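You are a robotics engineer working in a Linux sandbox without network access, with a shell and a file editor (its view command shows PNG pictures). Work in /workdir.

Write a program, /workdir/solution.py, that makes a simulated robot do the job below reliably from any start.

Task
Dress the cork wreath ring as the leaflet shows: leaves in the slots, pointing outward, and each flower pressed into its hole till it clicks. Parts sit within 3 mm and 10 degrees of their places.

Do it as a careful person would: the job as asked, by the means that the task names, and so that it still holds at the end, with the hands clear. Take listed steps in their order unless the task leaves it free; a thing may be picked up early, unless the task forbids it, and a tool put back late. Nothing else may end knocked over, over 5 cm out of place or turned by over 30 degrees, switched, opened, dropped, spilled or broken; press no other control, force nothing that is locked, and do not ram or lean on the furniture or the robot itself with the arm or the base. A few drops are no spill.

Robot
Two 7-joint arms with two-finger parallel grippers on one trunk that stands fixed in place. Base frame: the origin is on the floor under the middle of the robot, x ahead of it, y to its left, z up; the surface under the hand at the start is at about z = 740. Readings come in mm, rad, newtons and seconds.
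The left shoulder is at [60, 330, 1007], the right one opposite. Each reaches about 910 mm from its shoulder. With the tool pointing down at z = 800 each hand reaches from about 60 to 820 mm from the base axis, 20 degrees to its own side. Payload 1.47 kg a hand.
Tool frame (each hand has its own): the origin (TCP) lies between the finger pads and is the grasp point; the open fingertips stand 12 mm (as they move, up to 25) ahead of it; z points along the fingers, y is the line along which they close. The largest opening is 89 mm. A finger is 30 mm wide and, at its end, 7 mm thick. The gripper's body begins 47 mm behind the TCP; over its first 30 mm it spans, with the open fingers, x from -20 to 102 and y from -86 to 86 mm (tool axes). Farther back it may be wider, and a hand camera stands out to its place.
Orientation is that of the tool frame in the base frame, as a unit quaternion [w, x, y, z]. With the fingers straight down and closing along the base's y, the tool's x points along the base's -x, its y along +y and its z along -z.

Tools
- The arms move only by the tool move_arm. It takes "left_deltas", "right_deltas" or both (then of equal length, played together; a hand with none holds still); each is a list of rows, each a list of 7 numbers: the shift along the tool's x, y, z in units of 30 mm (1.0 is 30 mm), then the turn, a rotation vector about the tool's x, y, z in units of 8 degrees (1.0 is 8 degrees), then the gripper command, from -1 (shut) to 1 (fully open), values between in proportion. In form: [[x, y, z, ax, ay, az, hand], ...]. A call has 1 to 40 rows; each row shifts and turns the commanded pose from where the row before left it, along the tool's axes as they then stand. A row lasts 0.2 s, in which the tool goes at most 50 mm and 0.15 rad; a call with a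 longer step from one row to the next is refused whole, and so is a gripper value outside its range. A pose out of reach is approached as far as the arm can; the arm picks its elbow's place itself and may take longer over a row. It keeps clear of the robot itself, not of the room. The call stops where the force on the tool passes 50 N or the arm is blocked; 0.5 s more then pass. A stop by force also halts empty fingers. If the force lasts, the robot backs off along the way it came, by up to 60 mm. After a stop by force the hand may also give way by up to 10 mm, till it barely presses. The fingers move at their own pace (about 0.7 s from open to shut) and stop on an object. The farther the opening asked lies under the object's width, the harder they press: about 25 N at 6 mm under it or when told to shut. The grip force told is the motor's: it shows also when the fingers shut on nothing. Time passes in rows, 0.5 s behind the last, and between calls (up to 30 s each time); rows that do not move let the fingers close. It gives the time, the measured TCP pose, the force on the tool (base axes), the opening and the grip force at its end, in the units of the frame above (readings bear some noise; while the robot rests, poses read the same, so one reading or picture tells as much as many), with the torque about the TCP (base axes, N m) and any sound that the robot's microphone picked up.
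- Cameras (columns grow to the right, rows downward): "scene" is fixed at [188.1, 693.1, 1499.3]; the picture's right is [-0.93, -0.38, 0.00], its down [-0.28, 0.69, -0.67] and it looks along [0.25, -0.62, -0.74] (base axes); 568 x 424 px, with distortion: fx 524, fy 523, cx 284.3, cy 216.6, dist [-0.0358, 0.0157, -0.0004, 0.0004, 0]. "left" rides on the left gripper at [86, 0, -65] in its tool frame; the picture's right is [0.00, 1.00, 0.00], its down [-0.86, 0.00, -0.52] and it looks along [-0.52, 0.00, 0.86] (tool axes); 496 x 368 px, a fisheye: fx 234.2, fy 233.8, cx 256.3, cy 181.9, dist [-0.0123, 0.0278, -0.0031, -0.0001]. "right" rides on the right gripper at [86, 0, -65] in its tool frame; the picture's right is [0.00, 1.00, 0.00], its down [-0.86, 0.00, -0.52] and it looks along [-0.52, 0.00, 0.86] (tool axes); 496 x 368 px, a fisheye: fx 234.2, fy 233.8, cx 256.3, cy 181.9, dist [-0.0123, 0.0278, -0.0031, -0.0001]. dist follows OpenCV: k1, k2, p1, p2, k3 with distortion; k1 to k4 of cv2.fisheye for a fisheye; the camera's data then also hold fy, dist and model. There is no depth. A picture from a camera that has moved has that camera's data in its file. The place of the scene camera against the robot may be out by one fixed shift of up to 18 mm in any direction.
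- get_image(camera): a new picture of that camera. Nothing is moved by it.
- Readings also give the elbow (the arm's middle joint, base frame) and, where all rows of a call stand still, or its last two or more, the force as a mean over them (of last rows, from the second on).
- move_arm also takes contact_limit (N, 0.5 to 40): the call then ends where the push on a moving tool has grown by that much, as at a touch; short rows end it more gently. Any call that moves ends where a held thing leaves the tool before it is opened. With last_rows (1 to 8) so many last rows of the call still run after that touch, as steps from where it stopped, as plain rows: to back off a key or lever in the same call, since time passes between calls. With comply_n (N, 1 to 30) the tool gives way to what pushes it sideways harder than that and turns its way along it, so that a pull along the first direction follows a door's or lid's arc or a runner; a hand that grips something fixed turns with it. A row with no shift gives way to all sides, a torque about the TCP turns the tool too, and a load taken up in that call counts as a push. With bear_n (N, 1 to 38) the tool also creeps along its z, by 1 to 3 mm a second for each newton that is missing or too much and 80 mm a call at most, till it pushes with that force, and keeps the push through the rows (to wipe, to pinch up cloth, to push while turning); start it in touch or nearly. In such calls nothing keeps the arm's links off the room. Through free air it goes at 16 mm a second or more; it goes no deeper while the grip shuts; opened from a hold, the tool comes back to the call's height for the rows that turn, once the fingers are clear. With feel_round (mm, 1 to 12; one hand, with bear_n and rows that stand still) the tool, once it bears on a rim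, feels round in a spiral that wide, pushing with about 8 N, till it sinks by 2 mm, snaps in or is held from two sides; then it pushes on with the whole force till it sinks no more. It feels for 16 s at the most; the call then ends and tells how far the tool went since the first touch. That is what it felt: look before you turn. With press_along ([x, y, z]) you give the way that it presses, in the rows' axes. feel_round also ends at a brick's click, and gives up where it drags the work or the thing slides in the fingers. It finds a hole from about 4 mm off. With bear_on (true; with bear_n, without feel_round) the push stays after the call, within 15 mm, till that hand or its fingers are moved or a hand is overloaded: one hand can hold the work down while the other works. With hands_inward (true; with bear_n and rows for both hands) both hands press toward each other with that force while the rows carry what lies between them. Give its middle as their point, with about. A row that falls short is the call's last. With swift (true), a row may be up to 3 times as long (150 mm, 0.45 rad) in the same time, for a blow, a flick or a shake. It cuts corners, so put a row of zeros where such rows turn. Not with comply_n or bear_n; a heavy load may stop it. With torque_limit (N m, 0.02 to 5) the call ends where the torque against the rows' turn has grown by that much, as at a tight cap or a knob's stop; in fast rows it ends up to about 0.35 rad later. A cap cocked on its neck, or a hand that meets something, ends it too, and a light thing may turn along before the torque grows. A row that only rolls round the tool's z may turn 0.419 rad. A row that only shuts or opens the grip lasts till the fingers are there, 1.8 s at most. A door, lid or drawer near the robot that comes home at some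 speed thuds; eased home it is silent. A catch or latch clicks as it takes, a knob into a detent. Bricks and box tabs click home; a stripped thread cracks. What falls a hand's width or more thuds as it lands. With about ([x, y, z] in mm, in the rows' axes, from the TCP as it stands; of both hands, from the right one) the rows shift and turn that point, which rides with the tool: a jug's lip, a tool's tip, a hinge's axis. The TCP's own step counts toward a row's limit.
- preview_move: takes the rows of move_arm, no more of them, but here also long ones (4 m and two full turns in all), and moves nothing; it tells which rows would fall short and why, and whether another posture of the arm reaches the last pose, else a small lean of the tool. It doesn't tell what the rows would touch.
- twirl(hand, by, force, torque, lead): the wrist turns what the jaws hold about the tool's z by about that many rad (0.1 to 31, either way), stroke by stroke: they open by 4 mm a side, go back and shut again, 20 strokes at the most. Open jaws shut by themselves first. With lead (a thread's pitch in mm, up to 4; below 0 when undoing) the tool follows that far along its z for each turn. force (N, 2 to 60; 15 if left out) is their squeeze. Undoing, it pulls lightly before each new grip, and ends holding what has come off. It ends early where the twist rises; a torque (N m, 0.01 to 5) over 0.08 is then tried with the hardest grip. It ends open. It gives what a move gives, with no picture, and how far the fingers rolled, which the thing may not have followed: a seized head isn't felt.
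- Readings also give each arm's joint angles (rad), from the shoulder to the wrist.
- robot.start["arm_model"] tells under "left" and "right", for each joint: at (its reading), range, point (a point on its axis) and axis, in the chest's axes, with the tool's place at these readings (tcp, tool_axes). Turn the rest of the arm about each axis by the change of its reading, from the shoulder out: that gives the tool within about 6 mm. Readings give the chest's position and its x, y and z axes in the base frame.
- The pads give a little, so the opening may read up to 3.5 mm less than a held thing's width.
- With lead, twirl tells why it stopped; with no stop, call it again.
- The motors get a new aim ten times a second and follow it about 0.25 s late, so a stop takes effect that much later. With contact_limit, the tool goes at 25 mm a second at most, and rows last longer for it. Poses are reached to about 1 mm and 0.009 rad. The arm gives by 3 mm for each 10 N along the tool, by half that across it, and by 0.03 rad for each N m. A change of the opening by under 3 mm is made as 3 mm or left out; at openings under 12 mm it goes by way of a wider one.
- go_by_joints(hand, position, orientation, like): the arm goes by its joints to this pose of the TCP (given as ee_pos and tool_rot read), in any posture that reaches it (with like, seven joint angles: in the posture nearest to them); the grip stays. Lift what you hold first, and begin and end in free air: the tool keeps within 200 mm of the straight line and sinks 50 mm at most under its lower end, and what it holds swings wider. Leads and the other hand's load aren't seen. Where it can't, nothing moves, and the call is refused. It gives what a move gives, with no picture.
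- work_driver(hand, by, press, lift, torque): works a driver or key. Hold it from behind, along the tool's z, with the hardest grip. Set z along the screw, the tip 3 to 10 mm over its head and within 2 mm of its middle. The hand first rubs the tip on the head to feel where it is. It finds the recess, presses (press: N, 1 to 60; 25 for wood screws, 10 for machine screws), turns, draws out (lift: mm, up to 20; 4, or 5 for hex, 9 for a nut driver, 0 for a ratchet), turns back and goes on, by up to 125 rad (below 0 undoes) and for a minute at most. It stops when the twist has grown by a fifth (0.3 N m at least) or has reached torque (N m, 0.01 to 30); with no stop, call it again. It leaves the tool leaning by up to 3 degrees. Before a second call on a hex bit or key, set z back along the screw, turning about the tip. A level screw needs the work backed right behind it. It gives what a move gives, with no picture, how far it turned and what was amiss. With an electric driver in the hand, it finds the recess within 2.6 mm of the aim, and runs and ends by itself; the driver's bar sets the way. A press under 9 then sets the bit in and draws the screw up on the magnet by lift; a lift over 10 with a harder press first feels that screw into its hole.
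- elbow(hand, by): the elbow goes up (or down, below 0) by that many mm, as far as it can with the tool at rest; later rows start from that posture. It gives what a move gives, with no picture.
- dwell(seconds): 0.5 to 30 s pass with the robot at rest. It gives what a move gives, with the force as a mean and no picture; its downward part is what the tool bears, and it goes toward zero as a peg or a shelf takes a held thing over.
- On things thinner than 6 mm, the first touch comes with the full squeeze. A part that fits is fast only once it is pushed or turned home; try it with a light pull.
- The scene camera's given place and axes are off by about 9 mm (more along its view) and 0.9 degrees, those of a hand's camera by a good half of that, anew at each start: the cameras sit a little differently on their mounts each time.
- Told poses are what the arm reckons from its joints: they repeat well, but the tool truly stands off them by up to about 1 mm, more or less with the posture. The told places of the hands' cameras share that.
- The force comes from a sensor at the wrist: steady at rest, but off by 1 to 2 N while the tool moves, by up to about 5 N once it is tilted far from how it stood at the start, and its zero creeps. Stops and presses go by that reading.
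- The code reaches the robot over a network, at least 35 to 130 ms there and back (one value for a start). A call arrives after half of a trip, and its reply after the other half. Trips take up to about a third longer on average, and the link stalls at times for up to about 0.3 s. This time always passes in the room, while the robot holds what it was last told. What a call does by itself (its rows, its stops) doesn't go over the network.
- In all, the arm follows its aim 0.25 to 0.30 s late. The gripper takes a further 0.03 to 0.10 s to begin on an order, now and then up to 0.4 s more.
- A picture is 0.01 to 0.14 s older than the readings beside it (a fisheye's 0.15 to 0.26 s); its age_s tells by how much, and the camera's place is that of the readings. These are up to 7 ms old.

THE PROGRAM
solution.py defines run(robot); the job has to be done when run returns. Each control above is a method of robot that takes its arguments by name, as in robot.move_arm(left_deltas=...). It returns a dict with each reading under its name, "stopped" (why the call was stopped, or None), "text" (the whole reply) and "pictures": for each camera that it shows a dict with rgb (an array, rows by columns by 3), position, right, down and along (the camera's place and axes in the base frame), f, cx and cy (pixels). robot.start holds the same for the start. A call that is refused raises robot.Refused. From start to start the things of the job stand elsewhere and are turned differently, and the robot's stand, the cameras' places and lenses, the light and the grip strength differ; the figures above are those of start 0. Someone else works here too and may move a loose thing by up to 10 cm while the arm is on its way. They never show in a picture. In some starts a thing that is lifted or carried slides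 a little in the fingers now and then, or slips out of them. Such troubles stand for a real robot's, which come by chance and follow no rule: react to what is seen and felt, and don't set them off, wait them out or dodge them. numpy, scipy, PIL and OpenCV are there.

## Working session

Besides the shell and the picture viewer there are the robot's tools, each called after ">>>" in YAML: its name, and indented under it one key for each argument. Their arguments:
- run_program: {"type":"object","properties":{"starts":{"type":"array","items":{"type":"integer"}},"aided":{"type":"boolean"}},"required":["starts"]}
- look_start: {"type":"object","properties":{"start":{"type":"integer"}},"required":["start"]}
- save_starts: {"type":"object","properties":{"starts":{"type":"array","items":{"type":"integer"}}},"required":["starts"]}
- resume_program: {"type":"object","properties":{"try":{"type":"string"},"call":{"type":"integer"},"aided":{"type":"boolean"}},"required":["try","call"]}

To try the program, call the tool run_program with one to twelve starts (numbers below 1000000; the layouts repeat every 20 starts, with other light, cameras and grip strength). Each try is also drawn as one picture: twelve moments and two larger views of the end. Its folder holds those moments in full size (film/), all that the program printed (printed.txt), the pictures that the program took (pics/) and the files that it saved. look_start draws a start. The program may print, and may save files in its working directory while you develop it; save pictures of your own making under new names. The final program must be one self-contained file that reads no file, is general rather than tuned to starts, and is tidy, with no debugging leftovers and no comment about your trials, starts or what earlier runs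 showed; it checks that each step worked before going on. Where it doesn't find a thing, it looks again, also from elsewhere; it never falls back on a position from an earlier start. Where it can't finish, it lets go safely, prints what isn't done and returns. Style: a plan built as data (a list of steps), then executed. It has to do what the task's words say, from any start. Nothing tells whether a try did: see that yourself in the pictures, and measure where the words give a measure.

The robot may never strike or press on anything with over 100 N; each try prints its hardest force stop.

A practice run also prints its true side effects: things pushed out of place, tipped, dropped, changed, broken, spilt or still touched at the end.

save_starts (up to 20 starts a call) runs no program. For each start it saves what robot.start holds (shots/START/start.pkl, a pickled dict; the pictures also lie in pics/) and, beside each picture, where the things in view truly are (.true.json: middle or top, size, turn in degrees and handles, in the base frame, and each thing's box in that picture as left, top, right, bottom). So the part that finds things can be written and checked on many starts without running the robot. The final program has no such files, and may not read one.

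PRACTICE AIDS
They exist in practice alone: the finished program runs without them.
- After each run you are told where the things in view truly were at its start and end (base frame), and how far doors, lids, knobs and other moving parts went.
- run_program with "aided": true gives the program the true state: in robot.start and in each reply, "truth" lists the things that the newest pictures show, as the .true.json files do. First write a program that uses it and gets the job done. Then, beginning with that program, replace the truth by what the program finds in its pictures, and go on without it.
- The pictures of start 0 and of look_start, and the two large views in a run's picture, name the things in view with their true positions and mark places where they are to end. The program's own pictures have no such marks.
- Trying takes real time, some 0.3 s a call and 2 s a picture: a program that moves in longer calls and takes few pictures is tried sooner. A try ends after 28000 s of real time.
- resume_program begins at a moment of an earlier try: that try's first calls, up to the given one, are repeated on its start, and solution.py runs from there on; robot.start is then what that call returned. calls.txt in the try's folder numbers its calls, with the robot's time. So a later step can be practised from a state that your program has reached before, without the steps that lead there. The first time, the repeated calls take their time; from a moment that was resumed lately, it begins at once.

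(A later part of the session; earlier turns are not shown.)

```bash
cd /workdir && cat src/c_parts.py src/d_arm.py
```

```text
# ---------------------------------------------------------------- leaves and flowers

WAYS = compass(np.arange(0, 360, 6))
Part = namedtuple('Part', 'kind pose quality')


def crossings(field, valid):
    """Sub-pixel (column, row) points where a field changes its sign."""
    found = []
    for step in ((0, 1), (1, 0)):
        here, there = np.s_[:field.shape[0] - step[0], :field.shape[1] - step[1]], np.s_[step[0]:, step[1]:]
        change = (field[here] * field[there] < 0) & valid[here] & valid[there]
        fraction = field[here][change] / (field[here] - field[there])[change]
        found.append(np.argwhere(change) + fraction[:, None] * step)
    return np.vstack(found)[:, ::-1]


def local_colour(colours, mask):
    return blur(colours * mask[..., None], 1.5) / (blur(mask, 1.5)[..., None] + 1e-6)


class Outline:
    """What one picture shows of a part, drawn on the plane through it that faces the camera."""

    def __init__(self, view, kind, middle):
        self.eye, self.depth = view.eye, norm(middle - view.eye)
        ahead = (middle - view.eye) / self.depth
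        right = np.cross(view.pose[:3, 1], ahead)
        right /= norm(right)
        self.axes = np.c_[right, np.cross(ahead, right), ahead]
        scale, reach = view.focal[0] / self.depth, SHAPES[kind].size + 16
        spot, half = view.pixels(middle).round().astype(int), int(1.2 * reach * scale)
        corner = np.clip(spot - half, 0, np.array(view.labels.shape[::-1]) - 8)
        far = np.maximum(spot + half, corner + 8)
        window = np.s_[corner[1]:far[1], corner[0]:far[0]]
        colours, labels = view.colours()[window], view.labels[window]

        own = labels == LABELS[kind]
        if kind == 'poppy':
            own = grow(shrink(own, 1), 1)
            own |= shrink(grow(own, 15 * scale), 15 * scale) & (blur(colours, 0.6)[..., 2] < 0.4)
        own = shrink(grow(own | (labels == LABELS['leaf']), 1), 1) & (labels != HIDDEN)
        other = grow(grow(shrink((labels != PLAIN) & ~own, 1), 1), 1) & ~own
        wood = ~own & ~other

        core, ground = shrink(own, 1), shrink(wood, 1)
        inner, outer = local_colour(colours, core + 0.02 * own), local_colour(colours, ground)
        blend = ((colours - outer) * (inner - outer)).sum(-1) / (((inner - outer) ** 2).sum(-1) + 1e-6)
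        blend = np.where(core, 1, np.where(shrink(wood, 2), 0, blend))
        edge = self.flatten(view.eye + view.rays(crossings(blend - 0.5, grow(ground, 3) & ~grow(other, 1)) + corner))
        edge = edge[norm(edge, axis=1) < reach]
        self.edge = edge[::1 + len(edge) // 110] @ WAYS.T

        every = max(1, int(round(1.4 * scale)))
        rows, columns = np.mgrid[:own.shape[0]:every, :own.shape[1]:every]
        spots = self.flatten(view.eye + view.rays(np.dstack([columns, rows]) + corner))
        near = norm(spots, axis=-1) < reach
        self.own, self.wood = spots[own[rows, columns] & near], spots[wood[rows, columns] & near]

    def flatten(self, points):
        local = (points - self.eye) @ self.axes
        return self.depth * local[..., :2] / local[..., 2:]

    def distance(self, pose, pieces, spots):
        """How far spots, given by their reach along WAYS, lie outside the posed pieces (below 0: inside)."""
        starts = np.cumsum([0] + [len(piece) for piece in pieces[:-1]])
        bounds = np.maximum.reduceat(self.flatten(place(pose, np.vstack(pieces))) @ WAYS.T, starts)
        return (spots - bounds[:, None]).max(2).min(0)

    def overlap(self, pose, pieces):
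        """Counts: the part's spots that are covered, those missed nearby, and wood that is covered."""
        outside = self.distance(pose, pieces, self.own @ WAYS.T)
        return np.array([(outside < 0.5).sum(), ((outside > 0.5) & (outside < 8)).sum(),
                         (self.distance(pose, pieces, self.wood @ WAYS.T) < -0.5).sum()])


def edge_errors(kind, pose, outlines, soft):
    """The edges' distances from a posed part, damped beyond soft."""
    errors = np.concatenate([o.distance(pose, SHAPES[kind].pieces, o.edge) for o in outlines])
    return np.sign(errors) * soft * np.sqrt(np.log1p((errors / soft) ** 2))


def fit_pose(kind, pose, outlines, spread):
    """Move a part's pose onto its outlines; the smaller a spread, the stiffer that axis of the part."""
    to_middle = shift(*SHAPES[kind].middle)
    before, after, x = pose @ to_middle, inv(to_middle), np.zeros(6)
    for soft in (2.0, 0.8):
        x = least_squares(lambda x: np.r_[edge_errors(kind, before @ nudge(x) @ after, outlines, soft), x / spread],
                          x, method='lm', x_scale=[1, 1, 1, 3, 3, 3], ftol=2e-3, max_nfev=80).x
    return before @ nudge(x) @ after


def quality(kind, pose, outlines):
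    """How well a pose explains the outlines, from 0 to 1."""
    covered, missed, wrong = sum(o.overlap(pose, SHAPES[kind].pieces) for o in outlines)
    return covered / (covered + missed + wrong + 1.0)


def triangulate(outlines):
    """The point behind the middles of the blobs."""
    matrix, vector = np.zeros((3, 3)), np.zeros(3)
    for o in outlines:
        centre = np.zeros(2)
        for reach in (32, 28, 28):
            near = o.own[norm(o.own - centre, axis=1) < reach]
            centre = near.mean(0) if len(near) else centre
        ray = o.axes @ np.r_[centre, o.depth]
        across = np.eye(3) - np.outer(ray, ray) / (ray @ ray)
        matrix += across + 1e-3 * np.eye(3)
        vector += across @ o.eye + 1e-3 * (o.eye + o.depth * o.axes[:, 2])
    return np.linalg.solve(matrix, vector)


# The ways in which a part can rest: its turn, how stiff that is, its origin's heights over the table,
# and how much better than the others it has to fit.
Rest = namedtuple('Rest', 'turn spread heights doubt', defaults=[0.0])
LEAF_RESTS = [Rest(turn(y=9), (1, 30, 90), (13, 14, 18, 24, 31, 37)),
              Rest(turn(y=8) @ turn(x=180), (1, 30, 90), (16, 22, 28, 34, 40)),
              Rest(turn(x=72), (5, 5, 90), (11, 14, 22, 30, 36)),
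              Rest(turn(x=-72), (5, 5, 90), (11, 14, 22, 30, 36))]
FLOWER_RESTS = [Rest(turn(), (0.2, 0.2, 0.2), (14, 18, 24, 28, 32)),
                Rest(turn(y=54), (60, 0.5, 0.2), (10, 28, 34)),
                Rest(turn(y=88), (60, 0.5, 0.2), (22, 40, 46), 0.01),
                Rest(turn(y=180), (0.2, 0.2, 0.2), (36, 54, 60), 0.04)]


def locate(kind, views, middle):
    """The part of this kind that the views show near a point, or None."""
    for _ in range(2):
        outlines = [o for o in (Outline(view, kind, middle) for view in views) if len(o.edge) > 12]
        if len(outlines) < 2:
            return None
        middle = triangulate(outlines)
    found = []
    for rest in LEAF_RESTS if kind == 'leaf' else FLOWER_RESTS:
        yaws = range(0, 360, 20) if max(rest.spread) > 1 else [0]
        guesses = [shift(*middle) @ turn(z=yaw) @ rest.turn @ inv(shift(*SHAPES[kind].middle)) for yaw in yaws]
        costs = np.array([norm(edge_errors(kind, pose, outlines, 3.0)) for pose in guesses])
        dips = [k for k in costs.argsort() if costs[k] <= min(costs[k - 1], costs[(k + 1) % len(costs)])]
        for k in dips[:2]:
            pose = fit_pose(kind, guesses[k], outlines, np.r_[50, 50, 50, rest.spread])
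            afloat = min(abs(pose[2, 3] - TABLE - height) for height in rest.heights)
            found.append(Part(kind, pose, quality(kind, pose, outlines) - 0.006 * max(0, afloat - 2) - rest.doubt))
    found.sort(key=lambda part: -part.quality)
    locate.found = found
    return found[0]


def dark_rim(kind):
    """The dark outline that a hand's camera sees next to a held part's peg: its centre, points, normals."""
    if kind == 'leaf':
        normals = np.c_[-compass([-60, -48, -36, -25, 25, 36, 48, 60]), np.zeros(8)]
        return np.array([-6.9, 0, 0]), 6.9 * normals, 1.1 * normals
    normals = compass([-90, -90, -90, -50, -20, 20, 50, 90, 90, 90]) @ [[-0.64, 0, -0.77], [0, 1, 0]]
    points = 2 * normals + np.outer([3, 1.5, 0, 0, 0, 0, 0, 0, 1.5, 3], (0, 0, 1)) + (0, 0, -12)
    return np.array([0, 0, -12.0]), points, 0.8 * normals


def measure_held(view, kind, pose):
    """Correct the pose of a part that is held about upright, its peg's height being taken as known."""
    colours = blur(view.colours(), 0.5)

    def sample(points):
        return cv2.remap(colours, view.pixels(points).astype(np.float32), None, cv2.INTER_LINEAR)

    anchor, points, normals = dark_rim(kind)
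    along, across = (12, 2) if kind == 'leaf' else (20, 7)
    shifts = np.stack(np.meshgrid(np.arange(-along, along, 0.15), np.arange(-across, across, 0.15), [0.0]), -1)
    shifts = place(turn(z=heading(pose[:, 0])), shifts.reshape(-1, 1, 3))
    outside, inside = (sample(place(pose, points + side * normals) + shifts) for side in (1, -1))
    step = outside[..., 0] - inside[..., 0]
    score = np.sort(step / (outside[..., 0] + inside[..., 0] + 0.05), 1)[:, :-2].mean(1)
    if kind != 'leaf':
        score *= inside[..., 1].mean(1) > 1.15 * inside[..., 0].mean(1)
    if score.max() < 0.2:
        return None
    near = norm(shifts - shifts[score.argmax()], axis=-1)[:, 0] < 1.5
    pose = shift(*shifts[(step.mean(1) * near).argmax(), 0]) @ pose

    outlines = [Outline(view, kind, place(pose, SHAPES[kind].middle))]

    def agreement(poses):
        return np.array([np.exp(-edge_errors(kind, pose, outlines, 100) ** 2 / 2).sum() for pose in poses])

    def leaned(pose):
        leans = np.arange(-25, 26)
        poses = [pose @ shift(*anchor) @ turn(y=lean) @ shift(*-anchor) for lean in leans]
        return poses[np.argmax((agreement(poses) + 3) / (1 + (leans / 20) ** 2))]

    def turned(pose):
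        """A leaf can turn on its bud; its dark midrib and its edges show how far."""
        poses = [pose @ turn(z=yaw) for yaw in np.arange(-32, 32.1, 0.5)]
        rib = np.c_[np.arange(14, 48), np.zeros(34), np.full(34, 8.5)]
        red, green, _ = np.moveaxis([sample(np.array([place(pose, rib + (0, y, 0)) for pose in poses]))
                                     for y in (0, 1.3, -1.3)], -1, 0)
        beside = green[1:].min(0) * (green > 1.3 * red).all(0)
        lit = beside > 0.6 * np.percentile(beside, 97)
        darker = (np.clip((beside - green[0]) / (green[0] + 0.1), 0, 0.3) * lit).sum(1) / (lit.sum(1) + 6)
        return poses[np.argmax(darker + 0.001 * agreement(poses))]

    return leaned(turned(pose)) if kind == 'leaf' else leaned(pose)


# ---------------------------------------------------------------- an arm

LOOK_HEIGHT, CARRY_HEIGHT, PARK_HEIGHT = 870.0, 895.0, 1000.0


class Arm:
    def __init__(self, robot, side):
        self.robot, self.side, self.sign = robot, side, 1 if side == 'left' else -1
        start = robot.start
        self.shoulder = start['chest position'] + start['arm_model'][side]['point'][0] @ np.array(start['chest axes'])
        self.lens, self.clicked, self.ground = np.zeros(7), False, Ground(np.full(GRID.shape[:2], TABLE))
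        self.read(start)
        self.aim, self.asked = self.pose, self.opening
        self.load = None  # the kind of part that it holds, and that part's pose in the hand

    def read(self, reply):
        self.pose = shift(*reply[f'{self.side}_ee_pos'])
        self.pose[:3, :3] = Rotation.from_quat(np.roll(reply[f'{self.side}_tool_rot'], -1)).as_matrix()
        self.opening, self.joints = reply[f'{self.side}_opening'], reply[f'{self.side}_joint angles']
        self.clicked |= bool(re.search('heard.*(snap|click)', reply['text']))
        self.force, self.reply = np.array(reply[f'{self.side}_force']), reply

    # -- where it gets to

    def bearing(self, point):
        return heading(np.asarray(point)[:2] - self.shoulder[:2])

    def twist(self, pose):
        """The hand's yaw against the arm. The wrist's last joint ends at 0 and at 360."""
        return (tool_angles(pose)[2] - self.bearing(pose[:3, 3])) % 360

    def stretch(self, pose):
        """How far the wrist is from the shoulder."""
        shoulder = (self.shoulder - pose[:3, 3]) @ pose[:3, :3]
        return np.hypot(np.hypot(*shoulder[:2]) - 76, shoulder[2] + 247)

    def reaches(self, pose):
        column = norm(place(pose, ((0, 0, 0), (100, 0, -75), (0, 0, -200)))[:, :2] - self.shoulder[:2], axis=1)
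        return 185 < self.stretch(pose) < 634 and column.min() > 130

    def works_at(self, pose):
        return self.reaches(pose) and self.reaches(shift(z=CARRY_HEIGHT - pose[2, 3]) @ pose)

    def strain(self, pose):
        stretch = self.stretch(pose)
        return abs(self.twist(pose) - 180) / 200 + max(0, 250 - stretch, stretch - 590) / 30

    def hovering(self, point, twist, pitch=0.0):
        """A pose with the TCP at a point, or as near to it as the arm reaches with ease."""
        point = np.array(point, float)
        way = np.r_[compass(self.bearing(point)), 0] * (1 if norm((point - self.shoulder)[:2]) > 400 else -1)
        poses = (tool_pose(point - back * way, self.bearing(point) + twist, pitch) for back in range(0, 900, 10))
        return next(pose for pose in poses if self.reaches(pose) and self.stretch(pose) > 230)

    # -- moving

    def way(self, start, goal, step):
        """The poses after start on a straight line to goal, turning the way round that the wrist allows."""
        first, last = tool_angles(start), tool_angles(goal)
        wrist = self.bearing(start[:3, 3]) + 180 + self.sign * np.degrees(self.joints[6])
        first[2] = wrist + wrap(first[2] - wrist)
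        last[2] = first[2] + wrap(last[2] - first[2])
        if abs(last[2] - first[2]) > 30:
            last[2] = self.bearing(goal[:3, 3]) + self.twist(goal)
        swing = norm((last - first)[:2]) + abs(last - first)[2]
        count = int(np.ceil(max(norm(goal[:3, 3] - start[:3, 3]) / step, swing / 8.3, 1)))
        shares = np.linspace(0, 1, count + 1)[1:, None]
        return [shift(*point) @ turn(x, y) @ tool_pose((0, 0, 0), yaw) for point, (x, y, yaw) in
                zip(start[:3, 3] + shares * (goal - start)[:3, 3], first + shares * (last - first))]

    def follow(self, poses, **options):
        """Pass through the poses, a row each. Gives the reason if the robot stopped early."""
        for k in range(0, len(poses), 40):
            rows = []
            for pose in poses[k:k + 40]:
                step, self.aim = inv(self.aim) @ pose, pose
                rows.append([*(step[:3, 3] / 30), *(rotation_vector(step) / 8), min(1, self.asked / 44.5 - 1)])
            self.read(self.robot.move_arm(**{f'{self.side}_deltas': np.array(rows).tolist()}, **options))
            if self.reply['stopped']:
                self.aim = self.pose
                return self.reply['stopped']
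        # The arm stands a little off its aim at random, so one reading corrects the aim only in part.
        error = inv(self.aim) @ self.pose
        weight = 0.35 if norm(error[:3, 3]) < 1.3 else 1.0
        self.aim = self.aim @ nudge(weight * np.r_[error[:3, 3], rotation_vector(error)])
        return None

    def move(self, goal, step=45.0):
        """Go straight through free air and come to rest."""
        stopped = self.follow(self.way(self.aim, goal, step) + [goal] * 2)
        if stopped or norm(self.pose[:3, 3] - goal[:3, 3]) > 12:
            raise Trouble(f'the {self.side} arm did not get through: {stopped}')

    def feel(self, goal, limit, step):
        """Go slowly toward goal till the push grows by limit. Tells whether it did."""
        return self.follow(self.way(self.aim, goal, step) + [goal] * 2, contact_limit=limit) is not None

    def lift(self, by, step=20.0):
        self.move(shift(z=by) @ self.aim, step)

    def rise(self, height):
        if self.aim[2, 3] < height - 5:
            self.lift(height - self.aim[2, 3], 40)

    def glide(self, goal):
        """Go straight for a long way, raising the elbow every so often, since it drifts toward the wall."""
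        poses = self.way(self.aim, goal, 35)
        for stage in poses[::-5][::-1]:
            self.move(stage)
            self.read(self.robot.elbow(hand=self.side, by=200))

    def arc(self, goal):
        """About where the hand passes when it goes to goal by the joints."""
        ends = [(self.bearing(pose[:3, 3]), norm((pose[:3, 3] - self.shoulder)[:2]), pose[2, 3], self.twist(pose),
                 *tool_angles(pose)[:2]) for pose in (self.aim, goal)]
        return [shift(*(self.shoulder[:2] + (radius + 20) * compass(bearing)), z - 20) @ turn(x, y)
                @ tool_pose((0, 0, 0), bearing + twist) for bearing, radius, z, twist, x, y in np.linspace(*ends, 9)[1:-1]]

    def swing(self, goal):
        """Go by the joints into the posture with the elbow up, where it stays off the wall."""
        bearing, twist = self.bearing(goal[:3, 3]), np.clip(self.twist(goal) - 180, -170, 170)
        like = np.radians([-self.sign * bearing, 0, 0, 115, 0, 70, self.sign * twist]).tolist()
        orientation = np.roll(Rotation.from_matrix(goal[:3, :3]).as_quat(), 1).tolist()
        try:
            reply = self.robot.go_by_joints(hand=self.side, position=goal[:3, 3].tolist(), orientation=orientation,
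                                            like=like)
        except self.robot.Refused as refusal:
            note('REFUSED', str(refusal), goal[:3, 3], tool_angles(goal))
            return self.glide(goal)
        self.read(reply)
        self.aim = self.pose if reply['stopped'] else goal
        if reply['stopped']:
            raise Trouble(f'the {self.side} arm did not get through: {reply["stopped"]}')

    def travel(self, goal):
        """Go up, across and down."""
        if norm(goal[:2, 3] - self.aim[:2, 3]) > 30 or norm(rotation_vector(inv(self.aim) @ goal)) > 20:
            height = CARRY_HEIGHT if self.load else LOOK_HEIGHT
            self.rise(height)
            over = shift(z=max(0, height - goal[2, 3])) @ goal
            arc = self.arc(over)
            if any(self.ground.cost(place(pose, hand_points(89))) is None for pose in arc):
                note('detour', self.aim[:3, 3], over[:3, 3])
                inner = self.shoulder[:2] + 0.7 * (arc[3][:2, 3] - self.shoulder[:2])
                self.swing(self.hovering((*inner, over[2, 3] + 20), self.twist(arc[3])))
            self.swing(over)
        self.move(goal)

    def lower(self, goal):
        """Feel the way down to a pose."""
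        if self.feel(goal, 4, 4) and self.pose[2, 3] - goal[2, 3] > 3:
            raise Trouble(f'the {self.side} hand met something on the way down')

    def park(self, beside):
        """Wait well to the side of this y."""
        self.travel(self.hovering((340, self.sign * max(340, self.sign * beside + 450), PARK_HEIGHT), 180))

    # -- fingers and camera

    def set_fingers(self, opening):
        self.asked = max(opening, 0)
        self.follow([self.aim])

    def grips(self):
        return self.load is not None and self.opening > self.asked + 1.5

    def holds(self, width):
        return abs(self.opening - width) < min(3.5, 0.6 * width)

    def look(self):
        return View(self.robot.get_image(camera=self.side)['pictures'][self.side], self.pose, self.opening, self.lens)

    def look_from(self, pose):
        self.travel(pose)
        return self.look()
```

```bash
cd /workdir && cat src/e_site.py src/f_job.py
```

```text
# ---------------------------------------------------------------- what stands on the table

def blueness(view):
    r, g, b = cv2.split(blur(view.colours(), 1.5))
    return np.clip(np.log((b + 0.03) / (np.sqrt(r * g) + 0.03)), -1, 1)


def tall_things(views, ring):
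    """A height map of the table with the cloths, the leaflet that leans back, and the wall."""
    tint, (ahead, aside) = share(views, blueness, TABLE + 10), np.moveaxis(GRID - ring[:2, 3], -1, 0)
    cloth = grow(shrink((tint > 0.5) & (ahead > -120) | (tint < -0.25) & (aside > 400), 14), 17)
    paper = grow(shrink((tint > 0.22) & (ahead > RING_OUTER) & (abs(aside) < 400), 3), 3)
    leaflet = np.maximum.accumulate(shrink(grow(paper, 16), 16))
    behind = elbow_room(grow(shrink(leaflet, 20), 22))
    wall = ((tint > 0.14)[abs(ahead[:, 0]) < 150].mean(0) > 0.75) & (aside[0] < -550)
    wall = grow(np.maximum.accumulate(wall[::-1])[None, ::-1], 12)
    return TABLE + np.maximum(np.maximum(60 * cloth, 3 * behind), 600 * wall)


def spot_parts(views, kind):
    """The rough places of the parts of a kind."""
    level, radius = (762, 9) if kind == 'leaf' else (774, 17)
    seen = share(views, lambda view: shrink(grow(view.labels == LABELS[kind], 3), 3), level)
    kernel = disc(radius / CELL).astype(np.float32)
    solid = cv2.filter2D(seen, -1, kernel / kernel.sum())
    crowded = cv2.blur(seen, (45, 45)) > 0.6
    return [np.r_[at, level] for at in peaks(solid * ~crowded + 0.1 * blur(seen, 4), 0.42, 40, 16)]


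def on_board(board, margin=0.0):
    local = (GRID - board.pose[:2, 3]) @ board.pose[:2, :2]
    return (abs(local) < np.array(board.half) + margin).all(-1)


def near(point, radius):
    return norm(GRID - point[:2], axis=-1) < radius


def elbow_room(free):
    """For each cell, how far it is to the nearest one that is not free."""
    return CELL * cv2.distanceTransform(free.astype(np.uint8), cv2.DIST_L2, 5)


class Ground:
    """Heights to keep the hand above, once with a narrow margin and once with a wide one."""

    def __init__(self, heights):
        self.narrow, self.wide = (cv2.dilate(heights.astype(np.float32), disc(cells)) for cells in (1, 3))

    def cost(self, points):
        """None if one of the points would strike, else how near they come to it, from 0 to 1."""
        at = cell(points)
        if (points[:, 2] - self.narrow[at]).min() < 1.2:
            return None
        return float(np.clip(1 - (points[:, 2] - self.wide[at]).min() / 3, 0, 1))


@lru_cache(maxsize=None)
def hand_points(*openings):
    return np.vstack([HAND_BODY] + [piece for opening in openings for piece in finger_pieces(opening, 5)])


# ---------------------------------------------------------------- grasps

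# tool: where the hand goes; held: the part's pose in the hand then; opening: before it shuts on width.
Grasp = namedtuple('Grasp', 'cost tool held opening width')

# The hand against a leaf that it holds by the bud, ready for the ring.
BUD_GRASP = tool_pose(SHAPES['leaf'].hold, 0) @ shift(8, 0, -20)


def levelled(part):
    """The part's pose with its y level, so that level fingers can take it; one for each way they may face."""
    pose, middle = part.pose, SHAPES[part.kind].hold
    if part.kind == 'leaf':
        turns = [turn(z=heading(pose[:, 0])) @ turn(y=-np.degrees(np.arcsin(pose[2, 0])))]
    elif not 10 < tilt(pose) < 170:
        turns = [turn(z=yaw) @ turn(y=tilt(pose)) for yaw in range(0, 360, 15)]
    else:
        turns = [turn(z=heading(pose[:, 2])) @ turn(y=tilt(pose))]
    return [shift(*place(pose, middle)) @ way @ inv(shift(*middle)) for way in turns]


def face_up(leaf):
    return tilt(leaf.pose) < 45 and abs(leaf.pose[2, 1]) < 0.45


def best_grasp(arm, ground, options):
    """The cheapest of the options that the arm reaches without striking anything, or None."""
    best = None
    for option in sorted((o._replace(cost=o.cost + arm.strain(o.tool)) for o in options), key=lambda o: o.cost):
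        if best is not None and best.cost <= option.cost:
            break
        if arm.works_at(option.tool):
            crowding = ground.cost(place(option.tool, hand_points(option.opening, option.width)))
            if crowding is not None and (best is None or option.cost + 3 * crowding < best.cost):
                best = option._replace(cost=option.cost + 3 * crowding)
    return best


def placing_grasps(part):
    """The grasps from which a part can go straight into the ring, its peg in sight of the hand's camera."""
    shape, leaf = SHAPES[part.kind], part.kind == 'leaf'
    if not (face_up(part) if leaf else tilt(part.pose) < 70):
        return
    leans, sideways, depths, openings = ((0, 7, -7, 14, -12), (-8, -4), (20, 22, 24), (28, 22)) if leaf else \
                                        ((-18, -22), (-2, -6, -10), (17, 20, 23, 26), (62, 55))
    for lean, x, z, opening in product(leans, sideways, depths, openings):
        in_part = tool_pose(shape.hold, 0, lean) @ shift(-x, 0, -z)
        if place(in_part, finger_pieces(shape.width)[0])[:, 2].min() > 1.5:
            cost = abs(lean - leans[0]) / 8 + abs(x - sideways[0]) / 8 + abs(z - depths[0]) / 4
            for pose in levelled(part):
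                yield Grasp(cost + (opening != openings[0]), pose @ in_part, inv(in_part), opening, shape.width)


def passing_grasps(leaf):
    """The grasps by a leaf's tab or blade that leave its bud free for the other hand."""
    for yaw, pitch, x, opening in product((0, 180), (0, 10, -10), (0, -6, 6), (20, 14)):
        in_part = turn(z=yaw) @ turn(y=pitch) @ shift(x)
        in_part = shift(z=-2.5 - place(in_part, finger_pieces(3)[0])[:, 2].max()) @ in_part
        if (leaf.pose @ in_part)[2, 2] < -0.7:
            yield Grasp(abs(pitch) / 10 + abs(x) / 6 + (opening < 20), leaf.pose @ in_part, inv(in_part), opening, 3)
    for side, yaw, pitch, opening in product((90, -90), (0, 180), (35, 25, 45), (24, 16)):
        in_part = shift(34, 0, 6) @ turn(x=side) @ turn(y=-pitch) @ turn(z=yaw) @ shift(z=-21)
        if (leaf.pose @ in_part)[2, 2] < -0.55:
            yield Grasp(abs(pitch - 35) / 10 + (opening < 24), leaf.pose @ in_part, inv(in_part), opening, 3)


def carrying_grasps(part):
    """Any grasps by a flower's head or a leaf's bud that serve to lay it down elsewhere."""
    shape, leaf = SHAPES[part.kind], part.kind == 'leaf'
    if leaf and not face_up(part):
        return
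    sideways, depths, openings = ((0, -8, 8), (20, 23), (28, 20)) if leaf else ((0, -8, 8), (15, 20, 25), (62, 54))
    for pose, yaw, pitch, x, z, opening in product(levelled(part), (0, 180), (0, 15, -15, 30), sideways, depths, openings):
        tool = tool_pose(place(pose, shape.hold), heading(pose[:, 1]) - 90 + yaw, pitch) @ shift(-x, 0, -z)
        cost = abs(pitch) / 15 + abs(x) / 8 + abs(z - depths[0]) / 5 + (opening != openings[0])
        yield Grasp(cost, tool, inv(tool) @ pose, opening, shape.width)


def ring_facings(kind):
    """How a part may be turned on its place: a flower such that the fingers stand across the ring."""
    return [np.eye(4)] if kind == 'leaf' else [turn(z=100), turn(z=-100)]


# ---------------------------------------------------------------- the table as it is known

# Where a hand looks from in one survey and in the next: ahead and aside of the ring, twist and pitch.
OUTLOOKS = (((-30, 110, 50, 25), (10, 360, 0, 20), (-30, 400, -130, 20), (10, 170, -110, 20)),
            ((-60, 60, 90, 20), (-40, 300, 120, 20), (30, 420, -50, 20), (-20, 200, -90, 20), (20, 30, -120, 20)))


@dataclass(eq=False)
class Loose:
    """A part that has been spotted. After one snag any grasp will do, after two the far arm tries."""
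    kind: str
    middle: np.ndarray
    snags: int = 0


class Site:
    """Both arms, and what they have seen of the table."""

    def __init__(self, robot):
        self.arms, self.busy = [Arm(robot, side) for side in ('left', 'right')], None
        self.ring, self.boards, self.tall = None, [], np.full(GRID.shape[:2], TABLE)
        self.loose, self.filled, self.outlooks = [], {}, cycle(OUTLOOKS)

    def use(self, arm):
        """Give the middle of the table to this arm."""
        if self.busy not in (None, arm):
            self.busy.park(0 if self.ring is None else self.ring[1, 3])
        self.busy = arm
        return arm

    def other(self, arm):
        return self.arms[arm is self.arms[0]]

    def seek_ring(self, arm):
        """Look for the ring from above: where it was last, then elsewhere."""
        points = [(470, 0), (560, 100), (560, -80), (400, 120), (400, -100)]
        for point, twist in product(points if self.ring is None else [self.ring[:2, 3]] + points, (100, 260)):
            view = arm.look_from(arm.hovering((*point, 1000), twist, 15))
            ring = find_ring([view])
            if ring is not None:
                ring = match_leaves(view, ring, [name for name, kind in self.filled.items() if kind == 'leaf'])
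                self.ring = match_marks(dark_marks(view, ring), ring, 12)[0]
                note('ring', self.ring[:2, 3], heading(self.ring[:, 0]))
                return
        raise Trouble('the ring is not to be found')

    def calibrate(self, arm):
        """Find how the hand's camera truly sits, from the ring's holes seen from several sides."""
        arm.lens = np.zeros(7)
        self.seek_ring(self.use(arm))
        views = [arm.look_from(arm.hovering((*self.ring[:2, 3], z), twist, pitch)) for z, twist, pitch in
                 ((870, 50, 0), (930, 115, 18), (880, 180, -10), (900, 245, 18), (870, 310, 0))]
        ring, lens = self.ring, arm.lens
        for gate in (30, 8):
            sightings = []
            for view in views:
                view.adjust(lens)
                pairs = match_marks(dark_marks(view, ring), ring, gate)[1]
                if len(pairs) > 5:
                    sightings.append((view, list(pairs), view.pixels(list(pairs.values()))))
            if len(sightings) < 4:
                raise Trouble(f'the {arm.side} camera saw too little of the ring')
            lens, ring, error = calibrate(sightings, ring)
        note('calib', arm.side, lens, error, [len(s[1]) for s in sightings], ring[:2, 3], heading(ring[:, 0]))
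        if error > 0.3:
            raise Trouble(f'the views of the {arm.side} camera do not agree')
        arm.lens, self.ring = lens, ring

    def look_for_loose(self, arm, pose):
        """A view in which the parts that sit in the ring do not count."""
        view = arm.look_from(pose)
        for name, kind in self.filled.items():
            view.ignore(seat(self.ring, name), SHAPES[kind].pieces)
        return view

    def survey(self):
        """Look over the whole table for the boards, the parts and whatever is in the way."""
        views, (x, y), outlooks = [], self.ring[:2, 3], next(self.outlooks)
        for arm in sorted(self.arms, key=lambda arm: arm is not self.busy):
            self.use(arm)
            for ahead, aside, twist, pitch in outlooks:
                point = (np.clip(x, 440, 560) + ahead, np.clip(y, -80, 100) + arm.sign * aside, 1060)
                views.append(self.look_for_loose(arm, arm.hovering(point, 180 + arm.sign * twist, pitch)))
        self.boards, self.tall = find_boards(views), tall_things(views, self.ring)
        self.loose = [Loose(kind, middle) for kind in SHAPES for middle in spot_parts(views, kind)]
        for arm in self.arms:
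            arm.ground = Ground(self.tall)
        note('loose', [(s.kind[0], s.middle[:2].round(), s.snags) for s in self.loose])

    def heights(self, loose, with_ring=True):
        """A height map of the table with these loose parts on it."""
        heights = self.tall.copy()

        def stand(area, top):
            heights[area] = np.maximum(heights[area], top)

        for board in self.boards:
            stand(on_board(board), BOARD_TOP)
        if with_ring:
            stand(near(self.ring[:, 3], RING_OUTER + 1) & ~near(self.ring[:, 3], RING_INNER - 1), RING_TOP)
            for name, kind in self.filled.items():
                spots = (((0, 0, 16), 8), ((20, 0, 14), 14), ((42, 0, 14), 14)) if kind == 'leaf' else (((0, 0, 38), 24),)
                for point, radius in spots:
                    stand(near(place(seat(self.ring, name), point), radius), RING_TOP + point[2])
        for spot in loose:
            radius, top = (34, 778) if spot.kind == 'leaf' else (25, 797)
            stand(near(spot.middle, radius), top)
        return heights

    def surroundings(self, part, views):
        """The ground round a part, as close views show it."""
        middle, pieces = place(part.pose, SHAPES[part.kind].middle), SHAPES[part.kind].pieces
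        flowers = [Loose(kind, at) for kind in SHAPES if kind != 'leaf' for at in spot_parts(views, kind)]
        flowers = [spot for spot in flowers if 25 < norm((spot.middle - middle)[:2]) < 110]
        heights = self.heights(flowers + [spot for spot in self.loose if norm((spot.middle - middle)[:2]) > 100])
        leaves = share(views, lambda view: (view.labels == LABELS['leaf']) & ~grow(view.draw(part.pose, pieces), 5), 763)
        leaves = grow(shrink(leaves > 0.55, 1), 2) & near(middle, 110)
        heights[leaves] = np.maximum(heights[leaves], 778)
        return Ground(heights)

    def examine(self, arm, spot):
        """Look at a part from three sides. Gives the part, or None, and the views."""
        arm.asked = 89
        now = 180 + arm.sign * np.degrees(arm.joints[6])
        twists, bearing = sorted(range(60, 301, 30), key=lambda twist: abs(twist - now)), arm.bearing(spot.middle)
        for spacing, lean, twist in product((1.0, 0.7, 0.4), (0, 14, -14, 28, -28), twists):
            centre = spot.middle[:2] + 1.8 * lean * compass(bearing)
            points = place(shift(*centre, LOOK_HEIGHT) @ turn(z=bearing + twist),
                           spacing * np.array([(60, 100, 0), (-30, 0, 0), (60, -100, 0)]))
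            poses = [shift(*point) @ turn(*lean * compass(bearing + 90)) @ tool_pose((0, 0, 0), bearing + twist)
                     for point in points]
            if all(arm.reaches(pose) and arm.ground.cost(place(pose, hand_points(89))) == 0 for pose in poses):
                views = [self.look_for_loose(self.use(arm), pose) for pose in poses]
                part = locate(spot.kind, views, spot.middle)
                return (part if part and part.quality > 0.7 else None), views
        return None, []

    def sight(self, view, name):
        """A place on the ring as a close view shows it, or None if the view does not bear it out."""
        ring, pairs = match_marks(dark_marks(view, self.ring), self.ring, 12)
        index = list(PLACES).index(name)
        if name.startswith('slot'):
            pairs.pop(index, None)
            found = len(pairs) > 3 and sum(norm(MARKS[k] - MARKS[index]) < 100 for k in pairs) > 1
        else:
            seated = [place(seat(ring, other), (30, 0, 9)) for other, kind in self.filled.items() if kind == 'leaf']
            labels = view.labels_at(np.reshape(seated, (-1, 3)))
            found = index in pairs and (labels == PLAIN).sum() <= (labels == LABELS['leaf']).sum()
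        if not found:
            return None
        self.ring = ring
        weights = (10 + norm(MARKS[list(pairs)] - MARKS[index], axis=1)) ** -4.0
        return shift(*np.average(list(pairs.values()) - place(ring, MARKS[list(pairs)]), 0, weights)) @ seat(ring, name)

    def inspect(self):
        """See that every part is still in its place; a place without its part counts as open again."""
        arm = self.use(self.busy)
        arm.asked = 89
        self.seek_ring(arm)
        views = [arm.look(), arm.look_from(arm.hovering((*self.ring[:2, 3], 1000), 200, 15))]
        for name, kind in list(self.filled.items()):
            patch = box((22, 44), (-6, 6), (9, 9), 3) if kind == 'leaf' else box((-15, 15), (-15, 15), (26, 26), 5)
            labels = np.concatenate([view.labels_at(place(seat(self.ring, name), patch)) for view in views])
            if (labels == LABELS[kind]).sum() <= (labels == PLAIN).sum() / (1 if kind == 'leaf' else 3):
                note('MISSING', name)
                del self.filled[name]
```

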